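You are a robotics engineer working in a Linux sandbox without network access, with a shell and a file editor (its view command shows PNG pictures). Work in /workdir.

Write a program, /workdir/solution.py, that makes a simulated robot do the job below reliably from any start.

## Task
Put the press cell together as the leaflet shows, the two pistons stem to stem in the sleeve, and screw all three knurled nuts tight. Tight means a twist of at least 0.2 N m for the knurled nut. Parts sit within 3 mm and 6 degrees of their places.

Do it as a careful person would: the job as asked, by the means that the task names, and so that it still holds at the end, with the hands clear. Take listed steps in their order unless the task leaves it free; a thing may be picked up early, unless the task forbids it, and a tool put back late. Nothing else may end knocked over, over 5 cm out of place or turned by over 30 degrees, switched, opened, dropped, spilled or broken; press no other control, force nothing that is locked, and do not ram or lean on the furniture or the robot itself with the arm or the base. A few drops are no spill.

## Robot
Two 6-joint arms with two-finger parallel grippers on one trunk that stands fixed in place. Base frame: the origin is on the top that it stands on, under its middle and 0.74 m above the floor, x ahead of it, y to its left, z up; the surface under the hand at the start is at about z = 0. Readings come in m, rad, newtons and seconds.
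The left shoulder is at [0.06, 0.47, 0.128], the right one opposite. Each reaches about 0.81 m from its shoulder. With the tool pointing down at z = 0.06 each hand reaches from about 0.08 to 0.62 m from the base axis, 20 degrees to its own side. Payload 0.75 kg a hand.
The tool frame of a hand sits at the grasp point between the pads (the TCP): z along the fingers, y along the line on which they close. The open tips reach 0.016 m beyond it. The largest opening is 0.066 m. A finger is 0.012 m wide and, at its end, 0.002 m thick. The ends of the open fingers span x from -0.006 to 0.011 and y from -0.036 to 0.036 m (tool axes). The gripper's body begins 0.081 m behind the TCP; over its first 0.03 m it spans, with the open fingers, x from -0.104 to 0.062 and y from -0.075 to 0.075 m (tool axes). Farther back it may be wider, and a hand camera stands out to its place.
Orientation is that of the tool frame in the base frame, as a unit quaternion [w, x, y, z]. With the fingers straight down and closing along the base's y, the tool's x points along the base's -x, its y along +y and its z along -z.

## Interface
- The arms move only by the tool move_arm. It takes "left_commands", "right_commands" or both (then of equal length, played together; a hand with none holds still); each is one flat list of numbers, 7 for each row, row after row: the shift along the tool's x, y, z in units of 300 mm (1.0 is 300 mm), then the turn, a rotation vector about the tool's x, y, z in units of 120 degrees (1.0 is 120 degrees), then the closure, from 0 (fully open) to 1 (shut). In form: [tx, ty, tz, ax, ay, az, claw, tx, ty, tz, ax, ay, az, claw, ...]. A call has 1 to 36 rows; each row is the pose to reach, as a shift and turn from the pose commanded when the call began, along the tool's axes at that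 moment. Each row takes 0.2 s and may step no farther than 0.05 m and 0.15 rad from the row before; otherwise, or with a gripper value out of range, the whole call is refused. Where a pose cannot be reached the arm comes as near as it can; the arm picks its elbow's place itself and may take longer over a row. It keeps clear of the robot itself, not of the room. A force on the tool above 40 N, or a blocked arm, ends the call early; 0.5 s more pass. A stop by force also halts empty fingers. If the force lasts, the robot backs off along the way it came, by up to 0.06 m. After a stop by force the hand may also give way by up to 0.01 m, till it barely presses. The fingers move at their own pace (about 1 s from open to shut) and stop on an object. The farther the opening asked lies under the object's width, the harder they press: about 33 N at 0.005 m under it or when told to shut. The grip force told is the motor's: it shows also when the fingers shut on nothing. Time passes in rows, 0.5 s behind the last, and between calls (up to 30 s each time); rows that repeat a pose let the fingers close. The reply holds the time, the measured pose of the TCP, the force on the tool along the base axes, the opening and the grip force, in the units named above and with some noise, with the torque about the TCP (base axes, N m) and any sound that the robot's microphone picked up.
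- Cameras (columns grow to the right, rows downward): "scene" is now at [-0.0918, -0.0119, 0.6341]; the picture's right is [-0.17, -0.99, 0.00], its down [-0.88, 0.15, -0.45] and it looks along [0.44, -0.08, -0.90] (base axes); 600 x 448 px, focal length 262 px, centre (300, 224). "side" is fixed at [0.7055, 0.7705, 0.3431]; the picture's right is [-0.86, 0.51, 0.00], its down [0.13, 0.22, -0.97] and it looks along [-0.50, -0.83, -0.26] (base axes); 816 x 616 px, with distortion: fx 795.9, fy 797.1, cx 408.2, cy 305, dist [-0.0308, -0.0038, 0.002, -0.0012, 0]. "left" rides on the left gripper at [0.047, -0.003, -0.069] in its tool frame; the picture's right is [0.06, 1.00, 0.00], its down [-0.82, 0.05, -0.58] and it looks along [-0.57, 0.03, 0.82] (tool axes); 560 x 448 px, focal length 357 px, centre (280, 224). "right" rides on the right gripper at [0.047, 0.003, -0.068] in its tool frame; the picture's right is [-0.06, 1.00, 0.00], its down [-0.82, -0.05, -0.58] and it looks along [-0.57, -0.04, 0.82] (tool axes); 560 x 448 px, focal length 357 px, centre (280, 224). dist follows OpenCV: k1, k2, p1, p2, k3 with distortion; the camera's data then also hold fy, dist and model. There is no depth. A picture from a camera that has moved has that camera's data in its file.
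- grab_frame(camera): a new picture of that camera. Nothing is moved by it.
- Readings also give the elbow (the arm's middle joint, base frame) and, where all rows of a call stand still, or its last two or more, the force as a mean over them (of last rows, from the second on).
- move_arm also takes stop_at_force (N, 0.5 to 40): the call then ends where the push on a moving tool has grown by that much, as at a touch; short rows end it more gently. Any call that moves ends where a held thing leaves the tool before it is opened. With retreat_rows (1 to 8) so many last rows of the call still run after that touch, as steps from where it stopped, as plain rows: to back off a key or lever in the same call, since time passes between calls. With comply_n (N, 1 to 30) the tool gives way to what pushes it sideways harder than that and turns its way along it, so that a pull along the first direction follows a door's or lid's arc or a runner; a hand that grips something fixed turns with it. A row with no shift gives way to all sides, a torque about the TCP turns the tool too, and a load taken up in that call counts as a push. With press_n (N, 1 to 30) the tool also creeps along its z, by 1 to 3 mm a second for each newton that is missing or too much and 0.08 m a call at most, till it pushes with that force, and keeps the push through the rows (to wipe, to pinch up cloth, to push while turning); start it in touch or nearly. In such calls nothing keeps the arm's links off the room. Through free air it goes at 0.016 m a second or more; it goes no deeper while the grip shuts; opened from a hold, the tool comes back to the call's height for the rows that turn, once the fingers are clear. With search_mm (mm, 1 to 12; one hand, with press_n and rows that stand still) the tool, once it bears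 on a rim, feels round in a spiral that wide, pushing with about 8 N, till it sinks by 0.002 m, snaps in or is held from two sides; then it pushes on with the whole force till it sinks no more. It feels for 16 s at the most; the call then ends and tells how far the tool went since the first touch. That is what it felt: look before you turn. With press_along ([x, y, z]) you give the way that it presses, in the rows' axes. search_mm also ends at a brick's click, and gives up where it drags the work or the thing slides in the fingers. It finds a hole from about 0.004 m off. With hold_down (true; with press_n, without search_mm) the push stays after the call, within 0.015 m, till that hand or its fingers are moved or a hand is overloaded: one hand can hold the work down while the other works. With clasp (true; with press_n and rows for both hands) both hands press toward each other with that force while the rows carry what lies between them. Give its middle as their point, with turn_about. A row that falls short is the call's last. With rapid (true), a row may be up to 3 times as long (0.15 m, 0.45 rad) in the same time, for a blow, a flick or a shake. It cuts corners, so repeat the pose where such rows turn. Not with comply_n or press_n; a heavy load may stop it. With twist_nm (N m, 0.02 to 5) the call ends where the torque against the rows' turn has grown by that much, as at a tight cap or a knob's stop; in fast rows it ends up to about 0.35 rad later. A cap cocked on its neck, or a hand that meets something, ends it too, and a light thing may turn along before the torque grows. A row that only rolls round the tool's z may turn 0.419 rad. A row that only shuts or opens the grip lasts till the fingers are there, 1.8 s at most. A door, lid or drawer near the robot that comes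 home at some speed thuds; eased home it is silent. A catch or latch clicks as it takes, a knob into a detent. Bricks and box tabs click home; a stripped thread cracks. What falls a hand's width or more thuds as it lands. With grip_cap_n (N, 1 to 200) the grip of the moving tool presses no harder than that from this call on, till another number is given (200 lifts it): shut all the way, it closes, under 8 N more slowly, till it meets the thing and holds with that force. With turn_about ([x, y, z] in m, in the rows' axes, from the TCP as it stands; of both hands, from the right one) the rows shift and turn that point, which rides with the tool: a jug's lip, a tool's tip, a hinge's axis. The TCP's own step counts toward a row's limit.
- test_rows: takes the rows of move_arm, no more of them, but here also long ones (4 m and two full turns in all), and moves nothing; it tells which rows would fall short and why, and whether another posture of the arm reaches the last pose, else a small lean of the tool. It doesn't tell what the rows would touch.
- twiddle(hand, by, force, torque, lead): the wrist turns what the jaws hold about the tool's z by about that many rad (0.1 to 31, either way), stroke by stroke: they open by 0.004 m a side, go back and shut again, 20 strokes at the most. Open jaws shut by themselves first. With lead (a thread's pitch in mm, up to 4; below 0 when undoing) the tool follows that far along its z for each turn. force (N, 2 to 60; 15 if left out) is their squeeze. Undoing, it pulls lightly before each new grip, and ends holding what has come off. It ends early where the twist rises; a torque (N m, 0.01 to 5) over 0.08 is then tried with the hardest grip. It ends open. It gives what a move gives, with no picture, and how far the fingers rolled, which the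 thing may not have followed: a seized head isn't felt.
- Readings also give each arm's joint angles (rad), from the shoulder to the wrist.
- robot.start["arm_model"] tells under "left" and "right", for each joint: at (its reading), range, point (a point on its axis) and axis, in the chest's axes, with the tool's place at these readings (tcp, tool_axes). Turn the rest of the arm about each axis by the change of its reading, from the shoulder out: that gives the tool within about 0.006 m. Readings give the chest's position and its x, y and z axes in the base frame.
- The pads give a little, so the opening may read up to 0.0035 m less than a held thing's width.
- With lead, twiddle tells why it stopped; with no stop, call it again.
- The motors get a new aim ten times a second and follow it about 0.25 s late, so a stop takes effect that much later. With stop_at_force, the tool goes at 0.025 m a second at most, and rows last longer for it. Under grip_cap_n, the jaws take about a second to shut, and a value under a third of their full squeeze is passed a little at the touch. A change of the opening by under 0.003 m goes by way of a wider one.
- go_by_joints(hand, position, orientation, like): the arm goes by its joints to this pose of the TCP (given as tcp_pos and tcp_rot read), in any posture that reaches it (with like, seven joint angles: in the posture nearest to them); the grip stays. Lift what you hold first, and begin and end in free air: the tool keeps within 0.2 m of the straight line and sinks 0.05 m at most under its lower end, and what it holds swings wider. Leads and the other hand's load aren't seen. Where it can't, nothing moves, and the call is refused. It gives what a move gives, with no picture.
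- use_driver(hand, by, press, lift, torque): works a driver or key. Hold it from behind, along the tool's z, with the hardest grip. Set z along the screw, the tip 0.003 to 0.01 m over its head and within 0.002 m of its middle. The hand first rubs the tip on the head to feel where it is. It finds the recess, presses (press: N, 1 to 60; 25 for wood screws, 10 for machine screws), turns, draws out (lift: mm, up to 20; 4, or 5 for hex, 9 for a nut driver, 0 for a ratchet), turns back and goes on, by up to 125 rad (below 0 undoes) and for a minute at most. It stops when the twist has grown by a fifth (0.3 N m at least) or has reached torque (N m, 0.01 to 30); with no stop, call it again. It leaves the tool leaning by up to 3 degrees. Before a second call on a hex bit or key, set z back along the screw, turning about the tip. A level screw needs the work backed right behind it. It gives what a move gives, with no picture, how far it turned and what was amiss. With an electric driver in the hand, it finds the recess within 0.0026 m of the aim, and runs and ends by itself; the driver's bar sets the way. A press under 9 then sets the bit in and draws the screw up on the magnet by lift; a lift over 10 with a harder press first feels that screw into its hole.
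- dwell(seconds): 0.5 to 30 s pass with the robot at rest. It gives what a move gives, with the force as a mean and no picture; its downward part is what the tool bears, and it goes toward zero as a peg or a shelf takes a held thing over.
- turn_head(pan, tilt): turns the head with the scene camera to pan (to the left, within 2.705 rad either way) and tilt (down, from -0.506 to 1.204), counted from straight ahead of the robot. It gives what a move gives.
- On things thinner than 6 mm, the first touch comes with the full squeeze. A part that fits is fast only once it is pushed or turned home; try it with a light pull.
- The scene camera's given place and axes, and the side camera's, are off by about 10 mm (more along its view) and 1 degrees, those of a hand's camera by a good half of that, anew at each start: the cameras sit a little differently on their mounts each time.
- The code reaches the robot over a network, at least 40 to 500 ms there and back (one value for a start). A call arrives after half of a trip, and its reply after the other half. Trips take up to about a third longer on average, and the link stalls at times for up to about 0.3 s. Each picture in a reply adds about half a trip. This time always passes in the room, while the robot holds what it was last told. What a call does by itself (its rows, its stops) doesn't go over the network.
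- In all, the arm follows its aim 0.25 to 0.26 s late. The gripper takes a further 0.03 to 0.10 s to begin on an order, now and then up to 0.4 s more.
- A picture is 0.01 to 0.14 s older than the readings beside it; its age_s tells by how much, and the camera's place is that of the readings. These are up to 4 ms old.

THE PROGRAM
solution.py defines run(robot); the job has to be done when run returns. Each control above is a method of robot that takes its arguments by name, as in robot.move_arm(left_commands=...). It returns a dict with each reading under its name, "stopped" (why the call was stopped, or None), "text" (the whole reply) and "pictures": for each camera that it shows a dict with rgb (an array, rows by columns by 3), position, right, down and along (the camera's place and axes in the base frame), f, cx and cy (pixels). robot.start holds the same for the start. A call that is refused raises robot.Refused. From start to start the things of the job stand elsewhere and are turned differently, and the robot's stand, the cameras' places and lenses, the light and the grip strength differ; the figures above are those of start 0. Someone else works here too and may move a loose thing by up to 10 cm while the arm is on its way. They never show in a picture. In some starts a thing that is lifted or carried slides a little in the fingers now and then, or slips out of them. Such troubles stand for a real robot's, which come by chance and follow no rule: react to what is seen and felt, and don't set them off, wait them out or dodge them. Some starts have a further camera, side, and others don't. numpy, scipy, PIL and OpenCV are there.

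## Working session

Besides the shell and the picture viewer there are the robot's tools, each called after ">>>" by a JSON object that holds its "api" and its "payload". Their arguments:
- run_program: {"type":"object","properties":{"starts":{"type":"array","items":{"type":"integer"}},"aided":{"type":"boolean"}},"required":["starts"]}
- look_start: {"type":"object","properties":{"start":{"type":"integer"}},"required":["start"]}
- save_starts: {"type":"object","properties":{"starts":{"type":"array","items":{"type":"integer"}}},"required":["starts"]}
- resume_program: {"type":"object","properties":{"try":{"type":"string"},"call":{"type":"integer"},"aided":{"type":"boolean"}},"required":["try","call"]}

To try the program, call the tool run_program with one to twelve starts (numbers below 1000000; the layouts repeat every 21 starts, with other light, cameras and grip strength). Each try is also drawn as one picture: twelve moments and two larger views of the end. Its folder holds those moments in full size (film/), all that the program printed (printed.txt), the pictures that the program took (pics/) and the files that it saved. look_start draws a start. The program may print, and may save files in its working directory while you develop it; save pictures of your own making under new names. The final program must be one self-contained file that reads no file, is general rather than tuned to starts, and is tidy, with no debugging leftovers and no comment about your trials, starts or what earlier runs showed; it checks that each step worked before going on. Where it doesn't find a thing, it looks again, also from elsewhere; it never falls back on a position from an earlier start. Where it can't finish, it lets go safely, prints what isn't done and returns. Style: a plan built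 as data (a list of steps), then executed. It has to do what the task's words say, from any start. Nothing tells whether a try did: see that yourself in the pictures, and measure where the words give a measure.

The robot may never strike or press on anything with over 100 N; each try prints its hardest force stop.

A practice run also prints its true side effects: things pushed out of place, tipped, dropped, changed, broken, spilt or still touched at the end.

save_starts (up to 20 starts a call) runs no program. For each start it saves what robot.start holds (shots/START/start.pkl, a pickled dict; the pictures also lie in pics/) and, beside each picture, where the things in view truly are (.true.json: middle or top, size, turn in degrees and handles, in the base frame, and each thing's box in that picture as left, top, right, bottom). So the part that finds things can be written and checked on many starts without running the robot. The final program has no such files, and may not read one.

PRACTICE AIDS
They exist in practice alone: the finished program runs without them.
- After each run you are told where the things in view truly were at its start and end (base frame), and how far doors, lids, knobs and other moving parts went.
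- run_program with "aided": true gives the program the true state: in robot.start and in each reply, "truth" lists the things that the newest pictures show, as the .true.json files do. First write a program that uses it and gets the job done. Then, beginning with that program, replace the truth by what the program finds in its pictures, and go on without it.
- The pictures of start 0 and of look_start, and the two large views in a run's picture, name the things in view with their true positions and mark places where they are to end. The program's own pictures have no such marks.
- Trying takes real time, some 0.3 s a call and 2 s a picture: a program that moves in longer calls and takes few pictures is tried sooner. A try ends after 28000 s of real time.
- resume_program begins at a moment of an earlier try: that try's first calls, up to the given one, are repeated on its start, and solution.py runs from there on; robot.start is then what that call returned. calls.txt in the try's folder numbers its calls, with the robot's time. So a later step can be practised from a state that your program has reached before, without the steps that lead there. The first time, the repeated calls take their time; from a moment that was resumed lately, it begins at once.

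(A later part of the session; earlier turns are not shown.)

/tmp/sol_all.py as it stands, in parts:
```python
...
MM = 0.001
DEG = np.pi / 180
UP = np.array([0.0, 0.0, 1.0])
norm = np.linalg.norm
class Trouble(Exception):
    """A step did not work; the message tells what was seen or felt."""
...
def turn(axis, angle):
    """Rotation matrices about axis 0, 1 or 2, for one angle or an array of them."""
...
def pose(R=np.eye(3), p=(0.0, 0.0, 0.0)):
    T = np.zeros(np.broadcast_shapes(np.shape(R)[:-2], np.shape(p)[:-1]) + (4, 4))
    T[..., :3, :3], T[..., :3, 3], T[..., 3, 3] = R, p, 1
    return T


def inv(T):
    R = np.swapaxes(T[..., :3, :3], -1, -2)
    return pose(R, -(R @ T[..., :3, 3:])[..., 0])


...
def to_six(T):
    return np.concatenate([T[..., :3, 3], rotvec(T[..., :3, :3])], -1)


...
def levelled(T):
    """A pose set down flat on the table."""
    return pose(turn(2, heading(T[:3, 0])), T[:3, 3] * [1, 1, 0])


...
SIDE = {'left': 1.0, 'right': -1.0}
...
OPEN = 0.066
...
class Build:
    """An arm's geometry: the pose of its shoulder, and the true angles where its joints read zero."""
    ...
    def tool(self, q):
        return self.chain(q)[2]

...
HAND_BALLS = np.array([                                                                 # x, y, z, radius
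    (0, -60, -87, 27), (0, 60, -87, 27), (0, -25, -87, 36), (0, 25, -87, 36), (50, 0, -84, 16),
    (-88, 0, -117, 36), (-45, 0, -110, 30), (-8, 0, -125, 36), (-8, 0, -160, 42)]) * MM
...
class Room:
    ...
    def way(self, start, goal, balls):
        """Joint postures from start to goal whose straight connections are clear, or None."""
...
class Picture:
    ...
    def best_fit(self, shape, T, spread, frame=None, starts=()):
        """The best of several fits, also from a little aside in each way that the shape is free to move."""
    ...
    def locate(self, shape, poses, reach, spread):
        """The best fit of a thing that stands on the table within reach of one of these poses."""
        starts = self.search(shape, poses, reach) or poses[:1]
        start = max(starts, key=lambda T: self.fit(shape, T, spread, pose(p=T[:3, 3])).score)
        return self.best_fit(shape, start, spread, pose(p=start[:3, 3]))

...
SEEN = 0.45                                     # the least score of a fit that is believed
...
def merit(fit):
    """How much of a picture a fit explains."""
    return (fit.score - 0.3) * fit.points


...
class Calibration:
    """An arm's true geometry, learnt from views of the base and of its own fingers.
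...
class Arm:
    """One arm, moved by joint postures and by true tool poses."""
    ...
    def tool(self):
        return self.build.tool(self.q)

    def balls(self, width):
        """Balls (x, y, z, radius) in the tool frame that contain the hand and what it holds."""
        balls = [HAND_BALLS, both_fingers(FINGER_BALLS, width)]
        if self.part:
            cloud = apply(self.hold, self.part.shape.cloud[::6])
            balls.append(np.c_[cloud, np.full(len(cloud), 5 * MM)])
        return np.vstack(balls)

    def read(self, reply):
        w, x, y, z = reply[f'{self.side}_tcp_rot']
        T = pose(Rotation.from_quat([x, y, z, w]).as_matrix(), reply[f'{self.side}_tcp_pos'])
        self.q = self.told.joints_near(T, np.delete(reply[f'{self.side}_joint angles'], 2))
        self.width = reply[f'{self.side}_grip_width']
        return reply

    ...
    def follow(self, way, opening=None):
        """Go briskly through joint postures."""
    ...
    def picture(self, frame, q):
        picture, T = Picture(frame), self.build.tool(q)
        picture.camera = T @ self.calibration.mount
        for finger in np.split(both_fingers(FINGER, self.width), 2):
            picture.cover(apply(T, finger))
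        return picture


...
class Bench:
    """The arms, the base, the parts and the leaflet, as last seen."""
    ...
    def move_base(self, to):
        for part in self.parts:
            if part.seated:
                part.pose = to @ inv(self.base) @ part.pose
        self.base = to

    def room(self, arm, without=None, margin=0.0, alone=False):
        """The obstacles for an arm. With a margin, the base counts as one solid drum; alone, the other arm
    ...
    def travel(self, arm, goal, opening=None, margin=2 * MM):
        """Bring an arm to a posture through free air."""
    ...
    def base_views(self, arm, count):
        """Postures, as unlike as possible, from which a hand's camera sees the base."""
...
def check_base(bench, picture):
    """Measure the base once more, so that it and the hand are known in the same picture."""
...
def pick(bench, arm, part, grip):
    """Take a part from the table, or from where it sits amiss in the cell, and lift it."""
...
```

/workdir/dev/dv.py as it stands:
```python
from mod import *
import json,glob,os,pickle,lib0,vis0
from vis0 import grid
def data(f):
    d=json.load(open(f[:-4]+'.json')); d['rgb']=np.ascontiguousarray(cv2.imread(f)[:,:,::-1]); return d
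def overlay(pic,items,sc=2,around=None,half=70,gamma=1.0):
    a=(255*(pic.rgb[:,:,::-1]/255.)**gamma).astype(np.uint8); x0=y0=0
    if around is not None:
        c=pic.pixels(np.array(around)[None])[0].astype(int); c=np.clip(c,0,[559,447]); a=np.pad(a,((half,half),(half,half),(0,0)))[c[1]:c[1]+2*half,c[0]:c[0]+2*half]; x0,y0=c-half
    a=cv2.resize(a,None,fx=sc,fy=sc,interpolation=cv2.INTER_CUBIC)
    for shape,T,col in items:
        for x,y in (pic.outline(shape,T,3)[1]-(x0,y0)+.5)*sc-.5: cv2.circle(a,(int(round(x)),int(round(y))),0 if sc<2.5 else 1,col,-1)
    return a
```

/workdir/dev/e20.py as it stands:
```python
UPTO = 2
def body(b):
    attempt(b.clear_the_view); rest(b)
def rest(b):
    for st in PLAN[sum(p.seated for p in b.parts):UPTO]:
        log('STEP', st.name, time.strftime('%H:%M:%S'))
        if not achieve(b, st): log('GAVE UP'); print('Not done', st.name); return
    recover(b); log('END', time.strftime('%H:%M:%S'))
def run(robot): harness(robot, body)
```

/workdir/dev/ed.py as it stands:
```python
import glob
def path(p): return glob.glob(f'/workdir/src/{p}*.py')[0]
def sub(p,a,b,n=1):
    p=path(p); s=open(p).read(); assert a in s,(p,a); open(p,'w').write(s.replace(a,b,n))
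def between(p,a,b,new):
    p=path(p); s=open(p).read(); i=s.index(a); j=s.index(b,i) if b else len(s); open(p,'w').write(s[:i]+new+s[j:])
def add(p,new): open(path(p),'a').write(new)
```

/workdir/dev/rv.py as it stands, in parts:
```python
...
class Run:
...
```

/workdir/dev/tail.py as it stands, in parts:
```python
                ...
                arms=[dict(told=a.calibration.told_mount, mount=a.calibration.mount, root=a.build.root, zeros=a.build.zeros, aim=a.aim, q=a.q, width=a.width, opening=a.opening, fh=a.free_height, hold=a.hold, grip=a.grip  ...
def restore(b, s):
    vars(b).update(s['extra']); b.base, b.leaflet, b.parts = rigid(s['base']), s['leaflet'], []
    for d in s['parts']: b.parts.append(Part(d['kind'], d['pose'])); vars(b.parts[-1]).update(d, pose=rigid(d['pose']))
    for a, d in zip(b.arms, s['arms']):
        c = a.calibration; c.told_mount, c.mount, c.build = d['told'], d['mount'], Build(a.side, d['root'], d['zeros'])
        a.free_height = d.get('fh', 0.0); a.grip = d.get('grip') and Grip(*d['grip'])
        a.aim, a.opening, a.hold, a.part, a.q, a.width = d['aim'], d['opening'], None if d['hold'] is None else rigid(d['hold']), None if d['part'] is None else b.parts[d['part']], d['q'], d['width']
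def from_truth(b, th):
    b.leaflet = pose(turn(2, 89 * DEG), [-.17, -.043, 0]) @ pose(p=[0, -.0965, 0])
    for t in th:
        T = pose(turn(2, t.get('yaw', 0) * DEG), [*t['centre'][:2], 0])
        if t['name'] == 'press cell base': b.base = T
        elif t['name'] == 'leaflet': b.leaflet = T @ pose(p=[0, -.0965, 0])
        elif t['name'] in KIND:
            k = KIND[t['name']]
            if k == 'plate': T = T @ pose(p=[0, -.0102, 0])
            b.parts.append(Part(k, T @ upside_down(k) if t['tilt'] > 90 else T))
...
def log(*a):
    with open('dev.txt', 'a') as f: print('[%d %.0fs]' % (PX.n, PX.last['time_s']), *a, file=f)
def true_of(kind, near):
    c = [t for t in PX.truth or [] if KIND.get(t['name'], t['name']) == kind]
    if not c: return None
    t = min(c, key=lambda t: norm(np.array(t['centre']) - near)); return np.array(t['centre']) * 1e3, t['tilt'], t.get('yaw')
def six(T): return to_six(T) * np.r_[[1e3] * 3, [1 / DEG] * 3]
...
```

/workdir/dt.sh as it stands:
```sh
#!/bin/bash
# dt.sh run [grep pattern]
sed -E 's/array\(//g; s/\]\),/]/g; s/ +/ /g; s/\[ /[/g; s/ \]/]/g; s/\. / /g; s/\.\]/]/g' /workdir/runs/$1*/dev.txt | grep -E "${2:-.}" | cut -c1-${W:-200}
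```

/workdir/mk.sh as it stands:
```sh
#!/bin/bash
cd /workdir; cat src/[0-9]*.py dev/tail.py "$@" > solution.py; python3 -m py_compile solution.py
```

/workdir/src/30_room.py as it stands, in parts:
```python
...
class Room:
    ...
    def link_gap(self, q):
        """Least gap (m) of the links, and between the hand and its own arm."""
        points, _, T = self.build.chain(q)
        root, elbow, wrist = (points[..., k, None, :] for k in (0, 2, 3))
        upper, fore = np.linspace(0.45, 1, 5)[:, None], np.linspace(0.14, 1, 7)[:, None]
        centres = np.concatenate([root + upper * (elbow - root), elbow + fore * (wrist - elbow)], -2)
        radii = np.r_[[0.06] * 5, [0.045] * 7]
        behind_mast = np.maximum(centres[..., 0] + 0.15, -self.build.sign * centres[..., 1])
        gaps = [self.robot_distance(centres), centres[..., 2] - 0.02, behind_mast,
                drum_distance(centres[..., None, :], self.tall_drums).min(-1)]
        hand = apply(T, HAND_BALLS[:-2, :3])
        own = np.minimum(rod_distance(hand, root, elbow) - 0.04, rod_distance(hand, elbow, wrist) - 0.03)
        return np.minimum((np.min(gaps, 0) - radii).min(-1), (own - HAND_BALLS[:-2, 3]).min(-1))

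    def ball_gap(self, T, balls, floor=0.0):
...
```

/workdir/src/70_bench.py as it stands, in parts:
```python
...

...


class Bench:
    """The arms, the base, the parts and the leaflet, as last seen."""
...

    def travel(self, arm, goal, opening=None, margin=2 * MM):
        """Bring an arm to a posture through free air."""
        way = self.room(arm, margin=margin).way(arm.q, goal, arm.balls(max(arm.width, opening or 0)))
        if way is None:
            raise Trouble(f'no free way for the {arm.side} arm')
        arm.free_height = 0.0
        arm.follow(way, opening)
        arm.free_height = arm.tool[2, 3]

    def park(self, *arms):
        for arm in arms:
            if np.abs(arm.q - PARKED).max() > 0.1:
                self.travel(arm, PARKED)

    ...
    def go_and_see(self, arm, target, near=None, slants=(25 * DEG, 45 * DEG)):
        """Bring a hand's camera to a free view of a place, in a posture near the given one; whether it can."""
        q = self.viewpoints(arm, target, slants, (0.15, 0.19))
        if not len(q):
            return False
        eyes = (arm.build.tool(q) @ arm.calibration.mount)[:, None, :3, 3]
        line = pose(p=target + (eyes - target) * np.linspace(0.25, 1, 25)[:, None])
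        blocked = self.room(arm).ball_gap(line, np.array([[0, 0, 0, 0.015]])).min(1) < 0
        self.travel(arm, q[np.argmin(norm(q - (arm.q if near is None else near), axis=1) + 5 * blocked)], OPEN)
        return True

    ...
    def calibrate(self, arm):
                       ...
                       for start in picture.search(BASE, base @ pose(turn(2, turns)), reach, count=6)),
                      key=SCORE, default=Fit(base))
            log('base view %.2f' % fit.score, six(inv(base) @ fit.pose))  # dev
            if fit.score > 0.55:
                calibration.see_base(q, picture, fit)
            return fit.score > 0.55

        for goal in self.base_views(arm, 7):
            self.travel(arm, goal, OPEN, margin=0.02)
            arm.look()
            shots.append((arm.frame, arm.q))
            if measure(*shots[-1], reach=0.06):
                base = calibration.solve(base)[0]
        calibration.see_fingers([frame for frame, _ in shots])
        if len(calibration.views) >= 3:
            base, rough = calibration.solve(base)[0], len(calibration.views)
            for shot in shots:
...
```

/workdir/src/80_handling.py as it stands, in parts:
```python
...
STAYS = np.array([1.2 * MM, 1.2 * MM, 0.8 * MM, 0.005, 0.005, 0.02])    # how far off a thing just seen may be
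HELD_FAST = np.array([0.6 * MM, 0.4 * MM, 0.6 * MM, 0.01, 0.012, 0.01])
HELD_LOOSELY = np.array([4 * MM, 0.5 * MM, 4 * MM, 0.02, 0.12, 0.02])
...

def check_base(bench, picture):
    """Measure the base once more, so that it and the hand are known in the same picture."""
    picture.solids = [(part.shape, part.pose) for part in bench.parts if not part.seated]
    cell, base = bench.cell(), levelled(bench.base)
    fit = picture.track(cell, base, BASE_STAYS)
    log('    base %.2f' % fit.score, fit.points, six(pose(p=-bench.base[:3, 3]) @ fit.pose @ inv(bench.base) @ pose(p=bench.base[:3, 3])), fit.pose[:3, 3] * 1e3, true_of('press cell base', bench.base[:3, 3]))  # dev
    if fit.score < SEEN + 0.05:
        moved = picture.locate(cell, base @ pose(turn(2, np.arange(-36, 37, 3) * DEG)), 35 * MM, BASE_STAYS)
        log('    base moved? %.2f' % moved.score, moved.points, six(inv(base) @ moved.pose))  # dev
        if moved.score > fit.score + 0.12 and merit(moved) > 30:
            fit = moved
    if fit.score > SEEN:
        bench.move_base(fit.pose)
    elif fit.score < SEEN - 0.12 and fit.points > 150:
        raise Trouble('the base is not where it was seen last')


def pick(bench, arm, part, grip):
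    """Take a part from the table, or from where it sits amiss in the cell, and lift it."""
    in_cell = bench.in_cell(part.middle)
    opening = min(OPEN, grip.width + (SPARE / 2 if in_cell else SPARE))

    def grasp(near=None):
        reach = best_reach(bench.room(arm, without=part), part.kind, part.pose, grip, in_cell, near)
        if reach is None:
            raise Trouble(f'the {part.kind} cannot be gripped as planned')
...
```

```bash
cd /workdir/dev; cat > t46.py <<'E'
from rv import *
r=Run('025_start1'); np.set_printoptions(precision=2)
for n in range(27,37):
    l=r.L[n]; s=r.S.get(n)
    print(n,l['call'],l['kw'] if l['call']!='go_by_joints' else np.array(l['kw']['like']),l.get('time_s'),l.get('left_joint angles'),l.get('left_tcp_pos'),s['arms'][0]['q'],(l.get('text') or '')[:200] if l['call']=='move_arm' else '')
E
timeout 100 python3 t46.py; sed -n '28,40p' ../runs/025_start1/calls.txt | cut -c1-400
```

```text
27 grab_frame {'camera': 'left'} None None None [1.01 0.44 1.62 1.56 1.13 1.1 ] 
28 move_arm {'left_commands': 15} 71.8 [1.52, 0.827, 0.0, 0.431, 0.208, 1.342, 2.133] [0.052, -0.1796, 0.2127] [1.52 0.83 0.42 0.21 1.35 2.14] 
29 grab_frame {'camera': 'left'} None None None [1.52 0.83 0.42 0.21 1.35 2.14] 
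30 move_arm {'left_commands': 36} 81.2 [2.201, -0.576, 0.0, 0.583, 1.332, 0.29, 1.963] [0.0716, 0.58, 0.9035] [ 5.34 -0.2   0.58  3.72  0.53  2.78] 
31 go_by_joints [ 5.34 -0.2   0.    0.58  3.71  0.53  2.78] 82.1 [2.201, -0.576, 0.0, 0.585, 1.33, 0.29, 1.972] [0.0716, 0.5798, 0.9035] [ 5.34 -0.2   0.58  3.72  0.53  2.78] 
32 move_arm {'left_commands': 36} 89.9 [0.185, -0.845, 0.0, 1.016, -1.642, 0.702, 2.773] [-0.0317, 0.6179, 0.8195] [ 3.33 -0.36  1.01 -4.02  0.99  1.7 ] 
33 go_by_joints [ 3.33 -0.36  0.    1.01 -4.02  0.98  1.7 ] 90.8 [0.183, -0.845, 0.0, 1.018, -1.644, 0.702, 2.772] [-0.0318, 0.6178, 0.8193] [-2.96 -0.36  1.02 -4.02  0.99  1.69] 
34 move_arm {'left_commands': 36} 97.3 [-2.224, -1.175, 0.0, 1.539, 1.758, 2.199, -0.897] [0.3179, 0.3942, 0.4802] [-5.36 -0.55  1.54 -0.92  1.55  0.39] 
35 go_by_joints [-5.36 -0.55  0.    1.53 -0.93  1.54  0.39] 98.2 [-2.224, -1.175, 0.0, 1.539, 1.759, 2.196, -0.89] [0.3182, 0.3943, 0.4806] [-5.37 -0.55  1.54 -0.92  1.54  0.4 ] 
36 move_arm {'left_commands': 36} 99.4 [-2.053, -1.176, 0.0, 1.539, 1.74, 2.196, -0.899] [0.3008, 0.3539, 0.4793] [-5.19 -0.55  1.54 -0.93  1.56  0.4 ] 
28 71.8 s move_arm
29 71.9 s grab_frame
30 81.2 s move_arm
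31 82.1 s go_by_joints
32 89.9 s move_arm
33 90.8 s go_by_joints
34 97.3 s move_arm
35 98.2 s go_by_joints
36 99.4 s move_arm
```

```bash
cd /workdir/dev; cat > off.py <<'E'
from rv import *
import types,mod
mod.log=lambda *a:print(*a); mod.true_of=lambda *a:''; mod.six=six=lambda T:to_six(T)*np.r_[[1e3]*3,[1/DEG]*3]
np.set_printoptions(precision=2)
_t=open('/workdir/dev/tail.py').read(); exec(_t[_t.index('def restore'):_t.index('def from_truth')])
def bench_at(r,n):
    b=Bench.__new__(Bench); b.arms=[]; b.table=None; b.head_error=pose(); b.leaflet_margin=.01
    for s in SIDE: a=Arm.__new__(Arm); a.side=s; a.told=Build(s); a.calibration=Calibration(s,pose()); b.arms.append(a)
    restore(b,r.S[n]); return b
E
cat > t47.py <<'E'
from off import *
r=Run('025_start1'); b=bench_at(r,23); a=b.arms[0]; V=b.base_views(a,7); print(np.array(V))
b=bench_at(r,29); a=b.arms[0]; w=b.room(a,margin=.02).way(a.q,V[3],a.balls(OPEN)); print(np.array(w))
E
timeout 100 python3 t47.py
```

```text
[[ 1.22  0.64  0.64  0.64  1.69  0.38]
 [ 1.01  0.44  1.62  1.56  1.13  1.1 ]
 [ 1.52  0.83  0.45  0.21  1.33  2.14]
 [ 2.25  0.55  1.35  1.74 -1.21  0.87]
 [ 1.43 -0.14  1.93  0.43  0.73  0.01]
 [ 1.18  0.49  1.02  0.44  1.21 -1.86]
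 [ 1.15  0.49  1.55 -1.6  -0.9  -1.8 ]]
[[ 1.52  0.83  0.42  0.21  1.35  2.14]
 [ 1.45 -0.07  0.48  0.49  0.64  1.72]
 [ 2.26 -0.62  0.59  1.36  0.27  2.01]
 [ 2.25  0.43  1.06  1.55  0.93  1.31]
 [ 2.25  0.55  1.35  1.74 -1.21  0.87]]
```

```bash
cd /workdir/dev; python3 - <<'E'
from ed import *
sub('30','''        return np.minimum((np.min(gaps, 0) - radii).min(-1), (own - HAND_BALLS[:-2, 3]).min(-1))
''','''        ahead = ((wrist - root)[..., 0, :] * np.cross(axes[..., 1, :], UP)).sum(-1)
        return np.min([(np.min(gaps, 0) - radii).min(-1), (own - HAND_BALLS[:-2, 3]).min(-1), ahead - 0.06], 0)
''')
sub('30','''"""Least gap (m) of the links, and between the hand and its own arm."""
        points, _, T''','''"""Least gap (m) of the links, of the hand to its own arm and of the wrist to the waist's axis."""
        points, axes, T''')
between('70','    def travel(','    def park','''    def travel(self, arm, goals, opening=None, margin=2 * MM):
        """Bring an arm through free air to the first of these postures that it can get to."""
        room, balls = self.room(arm, margin=margin), arm.balls(max(arm.width, opening or 0))
        way = next(filter(None, (room.way(arm.q, goal, balls) for goal in np.atleast_2d(goals))), None)
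        if way is None:
            raise Trouble(f'no free way for the {arm.side} arm')
        arm.free_height = 0.0
        arm.follow(way, opening)
        arm.free_height = arm.tool[2, 3]

''')
sub('70','''        self.travel(arm, q[np.argmin(norm(q - (arm.q if near is None else near), axis=1) + 5 * blocked)], OPEN)''',
'''        self.travel(arm, q[np.argsort(norm(q - (arm.q if near is None else near), axis=1) + 5 * blocked)[:3]], OPEN)''')
sub('70','self.travel(arm, goal, OPEN, margin=0.02)','self.travel(arm, [goal, arm.q], OPEN, margin=0.02)')
sub('70','''BASE_STAYS = np.array([2.5 * MM, 2.5 * MM, 0.8 * MM, 0.003, 0.003, 0.04])


''','')
sub('80','HELD_FAST =','''BASE_STAYS = np.array([0.8 * MM, 0.8 * MM, 0.7 * MM, 0.003, 0.003, 0.008])
BASE_NUDGED = np.array([3 * MM, 3 * MM, 0.7 * MM, 0.003, 0.003, 0.05])
HELD_FAST =''')
between('80','def check_base(','def pick(','''def check_base(bench, picture):
    """Measure the base once more, so that it and the hand are known in the same picture."""
    picture.solids = [(part.shape, part.pose) for part in bench.parts if not part.seated]
    cell, base = bench.cell(), levelled(bench.base)
    fit = picture.best_fit(cell, base, BASE_STAYS, starts=[bench.base])
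    log('    base %.2f' % fit.score, fit.points, six(pose(p=-bench.base[:3, 3]) @ fit.pose @ inv(bench.base) @ pose(p=bench.base[:3, 3])), fit.pose[:3, 3] * 1e3, true_of('press cell base', bench.base[:3, 3]))  # dev
    for good, degrees, reach in ((0.7, 8, 8 * MM), (SEEN + 0.05, 36, 35 * MM)):
        if fit.score < good:
            turns = pose(turn(2, np.arange(-degrees, degrees + 1, 2) * DEG))
            moved = picture.locate(cell, base @ turns, reach, BASE_NUDGED)
            if merit(moved) > merit(fit) + 12 and moved.score > fit.score + 0.04:
                log('    base moved %.2f' % moved.score, moved.points, six(inv(base) @ moved.pose))  # dev
                fit = moved
    if fit.score > SEEN:
        bench.move_base(fit.pose)
    elif fit.score < SEEN - 0.12 and fit.points > 150:
        raise Trouble('the base is not where it was seen last')


''')
E
timeout 100 python3 t47.py | tail -5; cd ..; sed -i 's/^UPTO = 2/UPTO = 10/' dev/e20.py; ./mk.sh dev/e20.py
```

```text
[[ 1.52  0.83  0.42  0.21  1.35  2.14]
 [ 1.45 -0.07  0.48  0.49  0.64  1.72]
 [ 2.21  0.05  0.42  1.24 -0.78  0.89]
 [ 2.41  0.22  0.47  1.16  1.38  0.99]
 [ 2.25  0.55  1.35  1.74 -1.21  0.87]]
```

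>>> {"api": "run_program", "payload": {"starts": [1,4,8,12], "aided": true}}

```text
start 1: the program ran to its end; ended at 1209 s after 540 calls; force stops 0; side effects: none; picture: runs/026_start1/film.png
truly, at the start (base frame, m): press cell base middle [0.066, -0.228, 0.062], turned 172.0 degrees; insulating cup middle [-0.043, -0.096, 0.006], turned 26.0 degrees; cell piston middle [0.196, -0.031, 0.018], turned 10.0 degrees; pellet sleeve middle [0.058, 0.131, 0.02], turned -142.0 degrees; steel jacket middle [0.181, 0.119, 0.015], turned -87.0 degrees; cell piston middle [0.134, -0.133, 0.018], turned -109.0 degrees; insulating cup middle [0.297, -0.062, 0.006], turned -81.0 degrees; three-armed top plate middle [0.38, -0.138, 0.006], turned -154.0 degrees; knurled nut middle [0.486, -0.059, 0.009], turned 136.0 degrees; knurled nut middle [0.215, -0.163, 0.009], turned 165.0 degrees; knurled nut middle [0.364, -0.361, 0.009], turned 13.0 degrees; leaflet middle [0.384, 0.194, 0.133], turned -39.0 degrees
truly, at the end (base frame, m): press cell base middle [0.067, -0.231, 0.062], turned 170.0 degrees; insulating cup middle [0.068, -0.231, 0.02], turned -161.0 degrees; cell piston middle [0.068, -0.23, 0.076], turned 92.0 degrees; pellet sleeve middle [0.068, -0.23, 0.056], turned 35.0 degrees; steel jacket middle [0.068, -0.23, 0.051], turned 146.0 degrees; cell piston middle [0.068, -0.23, 0.04], turned -83.0 degrees; insulating cup middle [0.068, -0.23, 0.096], turned 2.0 degrees; three-armed top plate middle [0.077, -0.227, 0.108], turned -70.0 degrees; knurled nut middle [0.109, -0.216, 0.123], turned 123.0 degrees; knurled nut middle [0.059, -0.274, 0.123], turned -18.0 degrees; knurled nut middle [0.034, -0.203, 0.123], turned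 -128.0 degrees; leaflet middle [0.384, 0.194, 0.133], turned -39.0 degrees
  the left arm did not get to the posture asked for
  the sleeve is not where it was seen last

start 4: the program ran to its end; ended at 1013 s after 484 calls; force stops 0; side effects: none; picture: runs/026_start4/film.png
truly, at the start (base frame, m): press cell base middle [0.331, -0.095, 0.062], turned -22.0 degrees; insulating cup middle [0.165, -0.075, 0.006], turned 17.0 degrees; cell piston middle [0.118, -0.004, 0.018], turned -44.0 degrees; pellet sleeve middle [0.055, -0.184, 0.02], turned -7.0 degrees; steel jacket middle [0.204, 0.036, 0.015], turned -115.0 degrees; cell piston middle [0.583, -0.452, 0.018], turned -118.0 degrees; insulating cup middle [0.368, -0.297, 0.006], turned -45.0 degrees; three-armed top plate middle [0.243, -0.365, 0.006], turned -97.0 degrees; knurled nut middle [0.344, -0.235, 0.009], turned 57.0 degrees; knurled nut middle [0.435, -0.456, 0.009], turned -22.0 degrees; knurled nut middle [0.422, -0.32, 0.009], turned 84.0 degrees; leaflet middle [0.496, 0.072, 0.133], turned -50.0 degrees
truly, at the end (base frame, m): press cell base middle [0.329, -0.097, 0.062], turned -26.0 degrees; insulating cup middle [0.33, -0.097, 0.02], turned 74.0 degrees; cell piston middle [0.33, -0.097, 0.076], turned -20.0 degrees; pellet sleeve middle [0.33, -0.096, 0.056], turned -148.0 degrees; steel jacket middle [0.33, -0.096, 0.051], turned 141.0 degrees; cell piston middle [0.33, -0.096, 0.04], turned 80.0 degrees; insulating cup middle [0.33, -0.097, 0.096], turned -8.0 degrees; three-armed top plate middle [0.335, -0.105, 0.108], turned -146.0 degrees; knurled nut middle [0.349, -0.058, 0.123], turned -148.0 degrees; knurled nut middle [0.354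, -0.134, 0.123], turned 135.0 degrees; knurled nut middle [0.286, -0.1, 0.123], turned -91.0 degrees

start 8: the program ran to its end; ended at 794 s after 350 calls; force stops 0; side effects: ssc nut2 is still touched; picture: runs/026_start8/film.png
truly, at the start (base frame, m): press cell base middle [0.46, 0.25, 0.062], turned -76.0 degrees; insulating cup middle [0.489, -0.03, 0.006], turned -103.0 degrees; cell piston middle [0.223, 0.181, 0.018], turned -35.0 degrees; pellet sleeve middle [0.24, 0.014, 0.02], turned 117.0 degrees; steel jacket middle [0.179, -0.076, 0.015], turned 87.0 degrees; cell piston middle [0.516, -0.243, 0.018], turned -6.0 degrees; insulating cup middle [0.374, -0.243, 0.006], turned -55.0 degrees; three-armed top plate middle [0.499, -0.543, 0.006], turned -150.0 degrees; knurled nut middle [0.253, -0.241, 0.009], turned 99.0 degrees; knurled nut middle [0.507, -0.296, 0.009], turned 66.0 degrees; knurled nut middle [0.11, -0.27, 0.009], turned 105.0 degrees; leaflet middle [0.724, -0.104, 0.133], turned -89.0 degrees
truly, at the end (base frame, m): press cell base middle [0.46, 0.25, 0.062], turned -76.0 degrees; insulating cup middle [0.46, 0.249, 0.02], turned -38.0 degrees; cell piston middle [0.46, 0.25, 0.04], turned -19.0 degrees; pellet sleeve middle [0.459, 0.25, 0.056], turned 162.0 degrees; steel jacket middle [0.459, 0.25, 0.051], turned -56.0 degrees; cell piston middle [0.459, 0.25, 0.076], turned -6.0 degrees; insulating cup middle [0.459, 0.251, 0.096], turned 138.0 degrees; three-armed top plate middle [0.47, 0.252, 0.108], turned -76.0 degrees; knurled nut middle [0.253, -0.241, 0.009], turned 99.0 degrees; knurled nut middle [0.507, -0.296, 0.009], turned 66.0 degrees; knurled nut middle [0.434, 0.278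, 0.15], turned -67.0 degrees
  the plate is not in the fingers
  the right arm was stopped: stopped in row 2 (right hand): the held thing left the tool; the commanded pose is now the measured one
  the left arm cannot follow a straight line here
  no free way for the left arm
  no free way for the left arm
  no free way for the left arm
Not done nut 1 screwed tight

start 12: the program ran to its end; ended at 1755 s after 1002 calls; force stops 0; side effects: none; picture: runs/026_start12/film.png
truly, at the start (base frame, m): press cell base middle [0.382, 0.048, 0.062], turned -89.0 degrees; insulating cup middle [0.128, 0.001, 0.006], turned -180.0 degrees; cell piston middle [0.225, -0.063, 0.018], turned 178.0 degrees; pellet sleeve middle [0.401, -0.14, 0.02], turned 64.0 degrees; steel jacket middle [0.152, 0.058, 0.015], turned -89.0 degrees; cell piston middle [0.037, -0.323, 0.018], turned -120.0 degrees; insulating cup middle [0.233, -0.354, 0.006], turned -124.0 degrees; three-armed top plate middle [0.209, -0.596, 0.006], turned -149.0 degrees; knurled nut middle [0.299, -0.277, 0.009], turned 141.0 degrees; knurled nut middle [0.41, -0.375, 0.009], turned 178.0 degrees; knurled nut middle [0.089, -0.204, 0.009], turned 156.0 degrees; leaflet middle [0.552, -0.147, 0.133], turned -89.0 degrees
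truly, at the end (base frame, m): press cell base middle [0.37, 0.05, 0.062], turned -84.0 degrees; insulating cup middle [0.37, 0.05, 0.02], turned -134.0 degrees; cell piston middle [0.37, 0.05, 0.04], turned -158.0 degrees; pellet sleeve middle [0.37, 0.05, 0.056], turned 85.0 degrees; steel jacket middle [0.37, 0.05, 0.051], turned -63.0 degrees; cell piston middle [0.37, 0.05, 0.076], turned -21.0 degrees; insulating cup middle [0.371, 0.05, 0.096], turned 98.0 degrees; three-armed top plate middle [0.366, 0.041, 0.108], turned 156.0 degrees; knurled nut middle [0.352, 0.01, 0.125], turned -170.0 degrees; knurled nut middle [0.41, -0.375, 0.009], turned 178.0 degrees; knurled nut middle [0.344, 0.086, 0.123], turned -10.0 degrees; leaflet middle [0.552, -0.147, 0.133], turned -89.0 degrees
  the right arm was stopped: stopped in row 6 (right hand): the held thing left the tool; the commanded pose is now the measured one
  the nut is not in the fingers
  the right arm cannot follow a straight line here
  the right arm cannot follow a straight line here
  the right arm cannot follow a straight line here
Not done nut 2 screwed tight
```

```bash
cd /workdir; for s in 1 4; do echo == $s; ./dt.sh 026_start$s/../026_start$s 'STEP|TROUBLE|leg|seated|TIGHT|moved|END' 2>/dev/null | cut -c1-150; done | head -0; sed -i 's#/workdir/runs/$1\*/dev.txt#/workdir/runs/$1/dev.txt#' dt.sh; for s in 1 4; do echo == $s; W=130 ./dt.sh 026_start$s 'STEP|TROUBLE|leg|seated|TIGHT|moved|END'; done
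```

```text
== 1
[6 7s] STEP lower cup, open side up, in the ring 03:16:34
[31 82s] TROUBLE the left arm did not get to the posture asked for ['carry_out', 'survey', 'find_base', 'calibrate_arms', 'calibra
[96 264s] leg cup [-43.2 -96.2 6.2] right grip 0 55 cost 3.8 4.5 0.0 None
[120 317s] seated? cup 0.64 111 free 0.66 [0.4 0.2 0.6 0.2 0.6 0] ([65., -228., 20] 0, -158.0) ([66., -228., 62] 0, 172.0)
[120 317s] STEP lower piston, stem up, in the cup 03:21:58
[120 317s] leg piston [133.6 -133.1 18] right grip 0 55 cost 3.2 5.9 0.0 None
[144 362s] seated? piston 0.68 82 free 0.72 [-0.9 -0.5 -0.2 0.3 -0.9 -0] ([65., -228., 40] 0, -82.0) ([66., -228., 62] 0, 172.0)
[144 362s] STEP sleeve over the stem 03:22:57
[144 362s] leg sleeve [58.3 131.1 19.9] right grip 0 -25 cost 2.9 2.5 0.0 None
[149 376s] TROUBLE the sleeve is not where it was seen last ['carry_out', 'pick', 'sight']
[156 390s] leg sleeve [131.3 83 20.1] right grip 0 -25 cost 2.8 2.5 0.0 None
[184 449s] seated? sleeve 0.73 96 free 0.77 [2.4 0.5 -1.1 1.1 -0.1 0] ([67., -228., 56] 0, 35.0) ([66., -228., 62] 0, 172.0)
[186 452s] seated? sleeve 0.70 94 free 0.75 [1.5 0.2 -0.6 0.5 0.3 -0] ([67., -228., 56] 0, 35.0) ([66., -228., 62] 0, 172.0)
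[189 465s] seated? sleeve 0.74 93 free 0.79 [0.3 -2.1 -1 -0.8 1.2 0] ([67., -228., 56] 0, 35.0) ([66., -228., 62] 0, 172.0)
[191 468s] seated? sleeve 0.75 89 free 0.80 [1 -0.7 -0.5 0.4 0.3 0] ([67., -228., 56] 0, 35.0) ([66., -228., 62] 0, 172.0)
[191 468s] STEP jacket over the sleeve 03:24:57
[191 468s] leg jacket [181.7 119 15] right grip 0 -15 cost 2.8 3.1 0.0 None
[218 530s] seated? jacket 0.77 108 free 0.82 [-0.8 0.8 -1.2 0.1 -0 -0] ([67., -228., 51] 0, 148.0) ([66., -228., 62] 0, 172.0)
[220 533s] seated? jacket 0.75 111 free 0.80 [-0.4 0.5 -1.2 -0.3 0.2 -0] ([67., -228., 51] 0, 148.0) ([66., -228., 62] 0, 172.0)
[220 533s] STEP upper piston, stem down, in the sleeve 03:26:14
[220 533s] leg piston [195.6 -30.6 18.1] right grip 0 50 cost 3.2 3.0 30.5 ([267.5, -253 , 15] [0.7, 0.7, 0]))
[241 571s] leg piston [279 -241.5 15] right grip 2 -35 cost 3.1 2.6 0.0 None
[264 612s] seated? piston 0.78 74 free 0.78 [0.4 0.3 -0.6 0.1 0.2 0] ([66., -228., 76] 180, 93.0) ([66., -228., 62] 0, 172.0)
[264 612s] STEP upper cup, open side down, on the piston 03:27:55
[264 612s] leg cup [297.2 -62.3 6.2] right grip 1 -15 cost 3.2 2.3 0.0 None
[287 656s] seated? cup 0.63 101 free 0.73 [0.9 1.2 0.5 0.2 0.3 -0] ([66., -226., 96] 180, 4.0) ([66., -228., 62] 0, 172.0)
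[289 660s] seated? cup 0.66 95 free 0.73 [0.3 1.3 0.1 0 0.7 -0] ([66., -226., 96] 180, 4.0) ([66., -228., 62] 0, 172.0)
[289 660s] STEP top plate over the three posts 03:29:06
[289 660s] leg plate [375.7 -129 6.4] right grip 0 10 cost 3.3 2.0 0.0 None
[313 704s] seated? plate 0.77 334 free 0.79 [-0.2 0.6 -0.4 -0.3 -0.4 0.2] ([76., -223., 108] 0, -68.0) ([66., -228., 62] 0, 172.0)
[313 704s] STEP nut 1 screwed tight 03:30:06
[313 704s] leg nut [363.7 -362.1 9.1] right grip 0 0 cost 2.4 2.4 0.0 None
[383 864s] TIGHT 0.26
[385 867s] seated? nut 0.76 56 free 0.79 [-0 -0.7 -0.2 -1 -0.2 -0] ([31., -199., 123] 0, -127.0) ([65., -227., 62] 0, 171.0)
[385 867s] STEP nut 2 screwed tight 03:34:23
[385 867s] leg nut [214.9 -162.7 8.8] right grip 0 0 cost 2.5 2.4 0.0 None
[411 921s] base moved 0.75 277 [-2.7 -2.2 -0.1 0 -0 1.1]
[458 1021s] TIGHT 0.27
[460 1025s] seated? nut 0.70 62 free 0.74 [-0.8 -1.2 0.6 -0.2 -0.5 -0] ([59., -274., 123] 0, -16.0) ([65., -231., 62] 0, 172.0)
[460 1025s] STEP nut 3 screwed tight 03:38:34
[460 1025s] leg nut [487.5 -59 8.5] right grip 0 -15 cost 3.1 2.4 0.0 None
[537 1199s] TIGHT 0.30
[539 1202s] seated? nut 0.80 63 free 0.79 [0.8 -0.6 0.2 -0.5 -0.4 -0] ([109., -216., 123] 0, 123.0) ([67., -231., 62] 0, 170.0)
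[540 1209s] END 03:43:56
== 4
[6 9s] STEP lower cup, open side up, in the ring 03:16:36
[61 152s] leg cup [167.8 -75.7 6.1] right grip 0 55 cost 3.9 4.0 0.0 None
[87 205s] seated? cup 0.59 84 free 0.62 [0.5 0.4 0.3 1.1 1 0] ([331., -94., 20] 0, 79.0) ([331., -95., 62] 0, -22.0)
[87 205s] STEP lower piston, stem up, in the cup 03:20:04
[87 205s] leg piston [585 -453.8 18.1] right grip 0 55 cost 3.3 4.3 0.0 None
[112 258s] seated? piston 0.72 88 free 0.75 [-0.1 0.3 0.1 -0.3 0.4 0] ([330., -94., 40] 0, 84.0) ([331., -95., 62] 0, -22.0)
[112 258s] STEP sleeve over the stem 03:21:07
[112 258s] leg sleeve [58.2 -184.8 20.5] right grip 0 -25 cost 2.4 2.7 0.0 None
[133 300s] seated? sleeve 0.77 103 free 0.83 [-0.3 1.1 -0.2 0 0.1 0] ([330., -94., 56] 0, -143.0) ([331., -95., 62] 0, -22.0)
[133 300s] STEP jacket over the sleeve 03:22:01
[133 300s] leg jacket [207.4 34.9 15] right grip 0 -15 cost 2.6 3.2 0.0 None
[159 351s] seated? jacket 0.66 115 free 0.74 [2.3 -0.3 -1.5 -0.8 0.4 0] ([331., -94., 51] 0, 145.0) ([331., -95., 62] 0, -22.0)
[161 355s] seated? jacket 0.73 114 free 0.78 [1.3 0.1 -1.2 0 -0.3 -0] ([331., -94., 51] 0, 145.0) ([331., -95., 62] 0, -22.0)
[164 364s] seated? jacket 0.71 93 free 0.76 [0.5 -0.9 -1.4 -0.3 0.3 -0] ([331., -94., 51] 0, 145.0) ([331., -95., 62] 0, -22.0)
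[166 367s] seated? jacket 0.74 100 free 0.77 [0.5 -0.7 -1.4 0.5 0.5 -0] ([331., -94., 51] 0, 145.0) ([331., -95., 62] 0, -22.0)
[166 367s] STEP upper piston, stem down, in the sleeve 03:23:27
[166 367s] leg piston [121.4 -3.8 17.9] right grip 0 -35 cost 2.9 3.2 30.9 ([354.2, -383 , 15] [0.3, -0.9, 0]))
[187 412s] leg piston [359.2 -399.3 15] right grip 2 -35 cost 3.0 2.9 0.0 None
[211 461s] seated? piston 0.68 76 free 0.77 [0.2 1.2 -0.6 0.3 0.1 -0] ([330., -94., 76] 180, -16.0) ([331., -95., 62] 0, -22.0)
[211 461s] STEP upper cup, open side down, on the piston 03:25:22
[211 461s] leg cup [370.1 -298.3 6.2] right grip 1 -15 cost 3.1 2.4 0.0 None
[233 499s] seated? cup 0.74 91 free 0.77 [0.4 -0.8 0.3 0.4 -0.3 -0] ([331., -95., 96] 180, -3.0) ([331., -95., 62] 0, -22.0)
[233 499s] STEP top plate over the three posts 03:26:12
[233 499s] leg plate [235 -364.8 6.3] right grip 0 10 cost 3.3 2.2 0.0 None
[255 535s] seated? plate 0.71 357 free 0.74 [0.6 0.4 -0.3 -0.2 0.4 0.1] ([337., -103., 108] 0, -142.0) ([331., -95., 62] 0, -22.0)
[255 535s] STEP nut 1 screwed tight 03:27:03
[255 535s] leg nut [423.6 -321.4 8.9] right grip 0 0 cost 2.5 2.4 0.0 None
[332 688s] TIGHT 0.30
[334 691s] seated? nut 0.68 63 free 0.72 [-0.7 -0.4 0.1 1.1 0.3 0] ([284., -101., 123] 0, -88.0) ([327., -95., 62] 0, -22.0)
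[334 691s] STEP nut 2 screwed tight 03:31:02
[334 691s] leg nut [437.7 -457.9 8.8] right grip 0 0 cost 2.5 2.5 0.0 None
[356 740s] base moved 0.63 669 [-2.2 -0.2 0 0 0 -1.3]
[406 847s] TIGHT 0.24
[408 850s] seated? nut 0.72 54 free 0.76 [-0.6 -0.4 -0.6 0.2 1.1 0] ([355., -134., 123] 0, 137.0) ([329., -98., 62] 0, -24.0)
[408 850s] STEP nut 3 screwed tight 03:35:12
[408 850s] leg nut [346.2 -236 8.7] right grip 0 0 cost 2.5 2.5 0.0 None
[481 1004s] TIGHT 0.27
[483 1006s] seated? nut 0.75 49 free 0.78 [0.1 -0.1 -0.8 0.2 1.3 0] ([349., -58., 123] 0, -148.0) ([329., -97., 62] 0, -26.0)
[484 1013s] END 03:39:44
```

```bash
cd /workdir; W=170 ./dt.sh 026_start8 | sed -n '/STEP top plate/,$p' | grep -vE 'sight|at grasp|left at'
```

```text
[268 623s] STEP top plate over the three posts 03:28:04
[268 623s] leg plate [496.1 -538.3 6.1] right grip 0 10 cost 3.3 3.4 30.5 ([240., 0., 0] [0., 0., 1]))
[278 642s] hold plate 0.86 187 [-0 -0.1 -0.2 0.1 0.2 -0] loose 0.86 [0 -0.1 -0.4 0.2 0.4 0] w 21.4
[278 642s] at [495 -538.6 50.2] tilt 0.3 ([499., -543., 50] 0, -150.0)
[279 649s] TROUBLE the plate is not in the fingers ['carry_out', 'put_down', 'check_hold', 'check_grip']
[280 650s] move_arm STOPPED stopped in row 2 (right hand): the held thing left the tool; the commanded pose is now the measured one
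[280 650s] TROUBLE the right arm was stopped: stopped in row 2 (right hand): the held thing left the tool; the commanded pose is now the measured one ['stand_back', 'park
[284 657s] cell in overview 0.68 [1.5 -0.5 0 -0 0 0.9]
[286 660s] inspect [240 -2.5 8]
[288 664s] found plate [241.8 -1.4 5.7] tilt 0 pla1:0.84/231 pla1:0.84/230 ([246., 5., 6] 0, -69.0)
[288 664s] leg plate [241.8 -1.4 5.7] left grip 0 10 cost 3.5 2.1 0.0 None
[301 690s] hold plate 0.80 207 [0.6 -0.1 0.1 -0.1 0.4 0.4] loose 0.81 [0.6 -0.1 -0 -0.1 0.5 0.4] w 21.4
[301 690s] at [243.1 0.2 48.8] tilt 0.9 ([248., 6., 50] 0, -70.0)
[303 695s] hold plate 0.78 207 [0 -0 -0 -0 0.1 0.1] loose 0.78 [0 -0 -0 -0 0.1 0.1] w 21.4
[303 695s] at [466.8 246.5 138.2] tilt 0.6 ([471., 252., 138] 0, -76.0)
[303 695s] base 0.61 286 [0.7 0.8 0.9 0 0.1 0] [465.9 246.6 -0.2] ([460., 250., 62] 0, -76.0)
[305 699s] hold plate 0.78 207 [-0 0 -0 -0 0 -0] loose 0.78 [-0 0 -0 -0 0 -0] w 21.4
[305 699s] at [466.9 246.2 131.5] tilt 0.2 ([471., 252., 132] 1, -76.0)
[305 699s] base 0.63 301 [0 -0.1 -0 0 -0 0.1] [466 246.4 -0.2] ([460., 250., 62] 0, -76.0)
[308 706s] settled [0.3 0 24.2]
[309 708s] pushed 14 [0.8 -0.2 19.8] [-4.9, 2.0, 5.1]
[311 710s] hold plate 0.76 202 [-0.1 -0 -0.1 0 0.8 -0.3] loose 0.78 [-0.1 -0 -0.2 -0.1 1 -0.3] w 21.1
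[311 710s] at [470.1 244.9 137.3] tilt 0.4 ([474., 251., 138] 1, -76.0)
[311 710s] base 0.61 370 [0.2 0.5 -0.1 0 -0 -0] [466.2 246.9 -0.3] ([460., 250., 62] 0, -76.0)
[315 718s] settled [0.9 -0.2 22.5]
[316 721s] pushed 14 [1.3 -0.9 20.7] [-4.0, 1.5, 5.8]
[318 722s] hold plate 0.76 200 [0.1 0 -0 0.1 0.7 -0.2] loose 0.77 [0 -0 -0.2 0.1 1 -0.2] w 21.1
[318 722s] at [468.1 245.1 134.4] tilt 0.7 ([472., 251., 135] 0, -76.0)
[318 722s] base 0.60 361 [-0.3 -0.2 0 0 -0 0.1] [465.9 246.7 -0.3] ([460., 250., 62] 0, -76.0)
[320 728s] settled [0 -0.1 23.3]
[321 730s] pushed 14 [0.9 0.1 17.1] [-5.5, 4.1, -2.6]
[322 733s] pushed -2 [0.4 -0.2 0.1] [-5.9, 1.4, -0.9]
[327 741s] base 0.61 590 [0.4 -0.2 0.3 -0.2 -0 -0] [466.4 246.5 0] ([460., 250., 62] 0, -76.0)
[327 741s] seated? plate 0.66 386 free 0.69 [0.9 -0.7 -0.6 0.3 0 -0.1] ([470., 252., 108] 0, -76.0) ([460., 250., 62] 0, -76.0)
[327 741s] STEP nut 1 screwed tight 03:30:37
[327 741s] leg nut [113.5 -270.9 8.9] left grip 0 50 cost 4.6 4.1 0.0 None
[339 765s] hold nut 0.63 83 [0.4 -0.2 0.3 -0.1 -0 0.2] loose 0.64 [0.3 -0.1 0.4 -0.2 -0 0.3] w 24.0
[339 765s] at [117.3 -273.4 58.2] tilt 0.8 ([114., -272., 60] 1, 106.0)
[341 772s] hold nut 0.71 83 [-0.3 0.1 0.5 -0.1 -0.4 0.1] loose 0.72 [-0.5 0.1 0.9 -0.1 -0.6 0.1] w 24.0
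[341 772s] at [438.8 278.8 147.6] tilt 0.6 ([432., 281., 148] 0, -102.0)
[341 772s] base 0.68 704 [0.3 0.1 -0.2 -0 -0 0.2] [466.6 246.6 -0.2] ([460., 250., 62] 0, -76.0)
[344 781s] hold nut 0.69 82 [-0.1 0 0.2 -0 -0.2 0] loose 0.69 [-0.2 0.1 0.4 -0 -0.3 0] w 24.0
[344 781s] at [438.9 278.1 138.2] tilt 0.1 ([433., 280., 139] 1, -67.0)
[344 781s] base 0.74 823 [-0.6 0.6 -0.5 -0.1 -0.1 -0.1] [466 247.1 -0.7] ([460., 250., 62] 0, -76.0)
[348 789s] settled [0.9 -1.3 15.9]
[349 792s] pushed 4 [2.3 -1.1 11] [-7.2, 6.4, -0.1]
[349 792s] TROUBLE the left arm cannot follow a straight line here ['carry_out', 'screw', '<genexpr>', 'start', 'stroke', 'spin', 'glide']
[350 794s] TROUBLE no free way for the left arm ['stand_back', 'set_aside', 'put_down', 'bring', 'travel']
[350 794s] TROUBLE no free way for the left arm ['stand_back', 'set_aside', 'put_down', 'bring', 'travel']
[350 794s] TROUBLE no free way for the left arm ['stand_back', 'set_aside', 'put_down', 'bring', 'travel']
[350 794s] GAVE UP
```

```bash
cd /workdir; W=150 ./dt.sh 026_start12 'STEP|TROUBLE|leg|TIGHT|found|inspect|pull|pushed' | sed -n '/STEP top plate/,$p';  W=150 ./dt.sh 026_start12 | sed -n '/STEP nut 1/,/STEP nut 2/p' | grep -E 'stroke|regrip|twist' | awk 'NR<14 || NR>118' | head -70
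```

```text
[233 536s] STEP top plate over the three posts 03:26:26
[233 536s] leg plate [211 -585.2 6.6] right grip 0 30 cost 3.8 2.8 0.0 None
[250 575s] pushed 14 [0.6 -0 20] [2.3, 1.9, 0.6]
[257 586s] pushed 14 [-0.5 0 12.4] [-0.6, -0.9, -3.3]
[258 589s] pushed -2 [0.4 0.3 0.4] [2.6, 4.3, 0.8]
[263 595s] STEP nut 1 screwed tight 03:27:42
[263 595s] leg nut [92.6 -202.7 8.9] right grip 0 -30 cost 2.5 3.1 0.0 None
[271 612s] TROUBLE the right arm was stopped: stopped in row 6 (right hand): the held thing left the tool; the commanded pose is now the measured one 
[277 621s] inspect [97.5 -205 8]
[279 625s] found nut [97.1 -204.2 8.8] tilt 0 nut1:0.80/26 ([93., -206., 9] 0, 164.0)
[279 625s] leg nut [97.1 -204.2 8.8] right grip 0 -30 cost 2.5 3.1 0.0 None
[299 665s] pushed 4 [0.1 -0.7 6.9] [13.5, 15.9, 9.6]
[301 670s] pull 0.3 [-1 -1.3 7]
[792 1390s] TIGHT 0.25
[794 1394s] STEP nut 2 screwed tight 03:48:26
[794 1394s] leg nut [303.1 -273.3 8.9] right grip 0 -15 cost 2.5 2.9 0.0 None
[813 1435s] pushed 4 [-0.5 -2 6.5] [-16.7, -21.0, -13.1]
[815 1441s] pull -0.2 [-1.3 -3.2 5.9]
[1002 1754s] TROUBLE the nut is not in the fingers ['carry_out', 'screw', 'regrip', 'check_grip']
[1002 1754s] TROUBLE the right arm cannot follow a straight line here ['stand_back', 'rise', 'glide']
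[1002 1754s] TROUBLE the right arm cannot follow a straight line here ['stand_back', 'rise', 'glide']
[1002 1754s] TROUBLE the right arm cannot follow a straight line here ['stand_back', 'rise', 'glide']
[300 668s] stroke 0.6 h 7.7 [0 -0.6 6.8] w 24.1
[308 679s] regrip [-0.8 0.2 8.6] w 24.2 ([359., 86., 130] 0, -29.0)
[309 682s] stroke 0.6 h 7.6 [-0.4 -0.1 8.6] w 24.4
[315 689s] regrip [-0.3 0 7.7] w 24.2 ([359., 86., 130] 0, -64.0)
[316 692s] stroke 0.6 h 7.4 [0.1 0.2 7.5] w 24.1
[323 701s] regrip [-0.4 0.2 9.1] w 24.0 ([359., 86., 130] 0, -98.0)
[324 703s] stroke 0.6 h 7.3 [0.2 0 9.2] w 24.0
[331 712s] regrip [-0.4 0.3 6.2] w 24.0 ([359., 86., 130] 0, -132.0)
[332 714s] stroke 0.6 h 7.2 [0.3 0.5 6.1] w 24.0
[339 724s] regrip [-0.2 0.1 11] w 24.2 ([359., 86., 130] 0, -167.0)
[340 726s] stroke 0.6 h 7.1 [-1.3 -0.2 10.9] w 24.2
[347 736s] regrip [-0.7 0.3 6.8] w 24.2 ([358., 86., 130] 0, 159.0)
[348 738s] stroke 0.6 h 7.0 [-0.7 -1 7] w 24.2
[747 1337s] twist 0.11
[748 1338s] twist 0.23
[749 1339s] twist 0.10
[750 1340s] twist 0.14
[757 1349s] regrip [-0.2 -0.4 -2] w 23.9 ([342., 88., 123] 0, -3.0)
[758 1351s] twist 0.15
[759 1352s] twist 0.07
[760 1353s] twist 0.13
[761 1354s] twist 0.21
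[762 1354s] twist 0.23
[763 1355s] twist 0.13
[770 1365s] regrip [0 0 3.6] w 24.1 ([342., 88., 123] 0, -4.0)
[771 1366s] twist 0.08
[772 1366s] twist 0.02
[773 1367s] twist 0.13
[774 1368s] twist 0.16
[775 1369s] twist 0.20
[776 1370s] twist 0.09
[783 1380s] regrip [-0.1 -0.4 -1.5] w 24.1 ([342., 89., 123] 0, -5.0)
[784 1381s] twist 0.14
[785 1382s] twist 0.11
[786 1383s] twist 0.10
[787 1384s] twist 0.15
[788 1385s] twist 0.19
[789 1386s] twist 0.28
```

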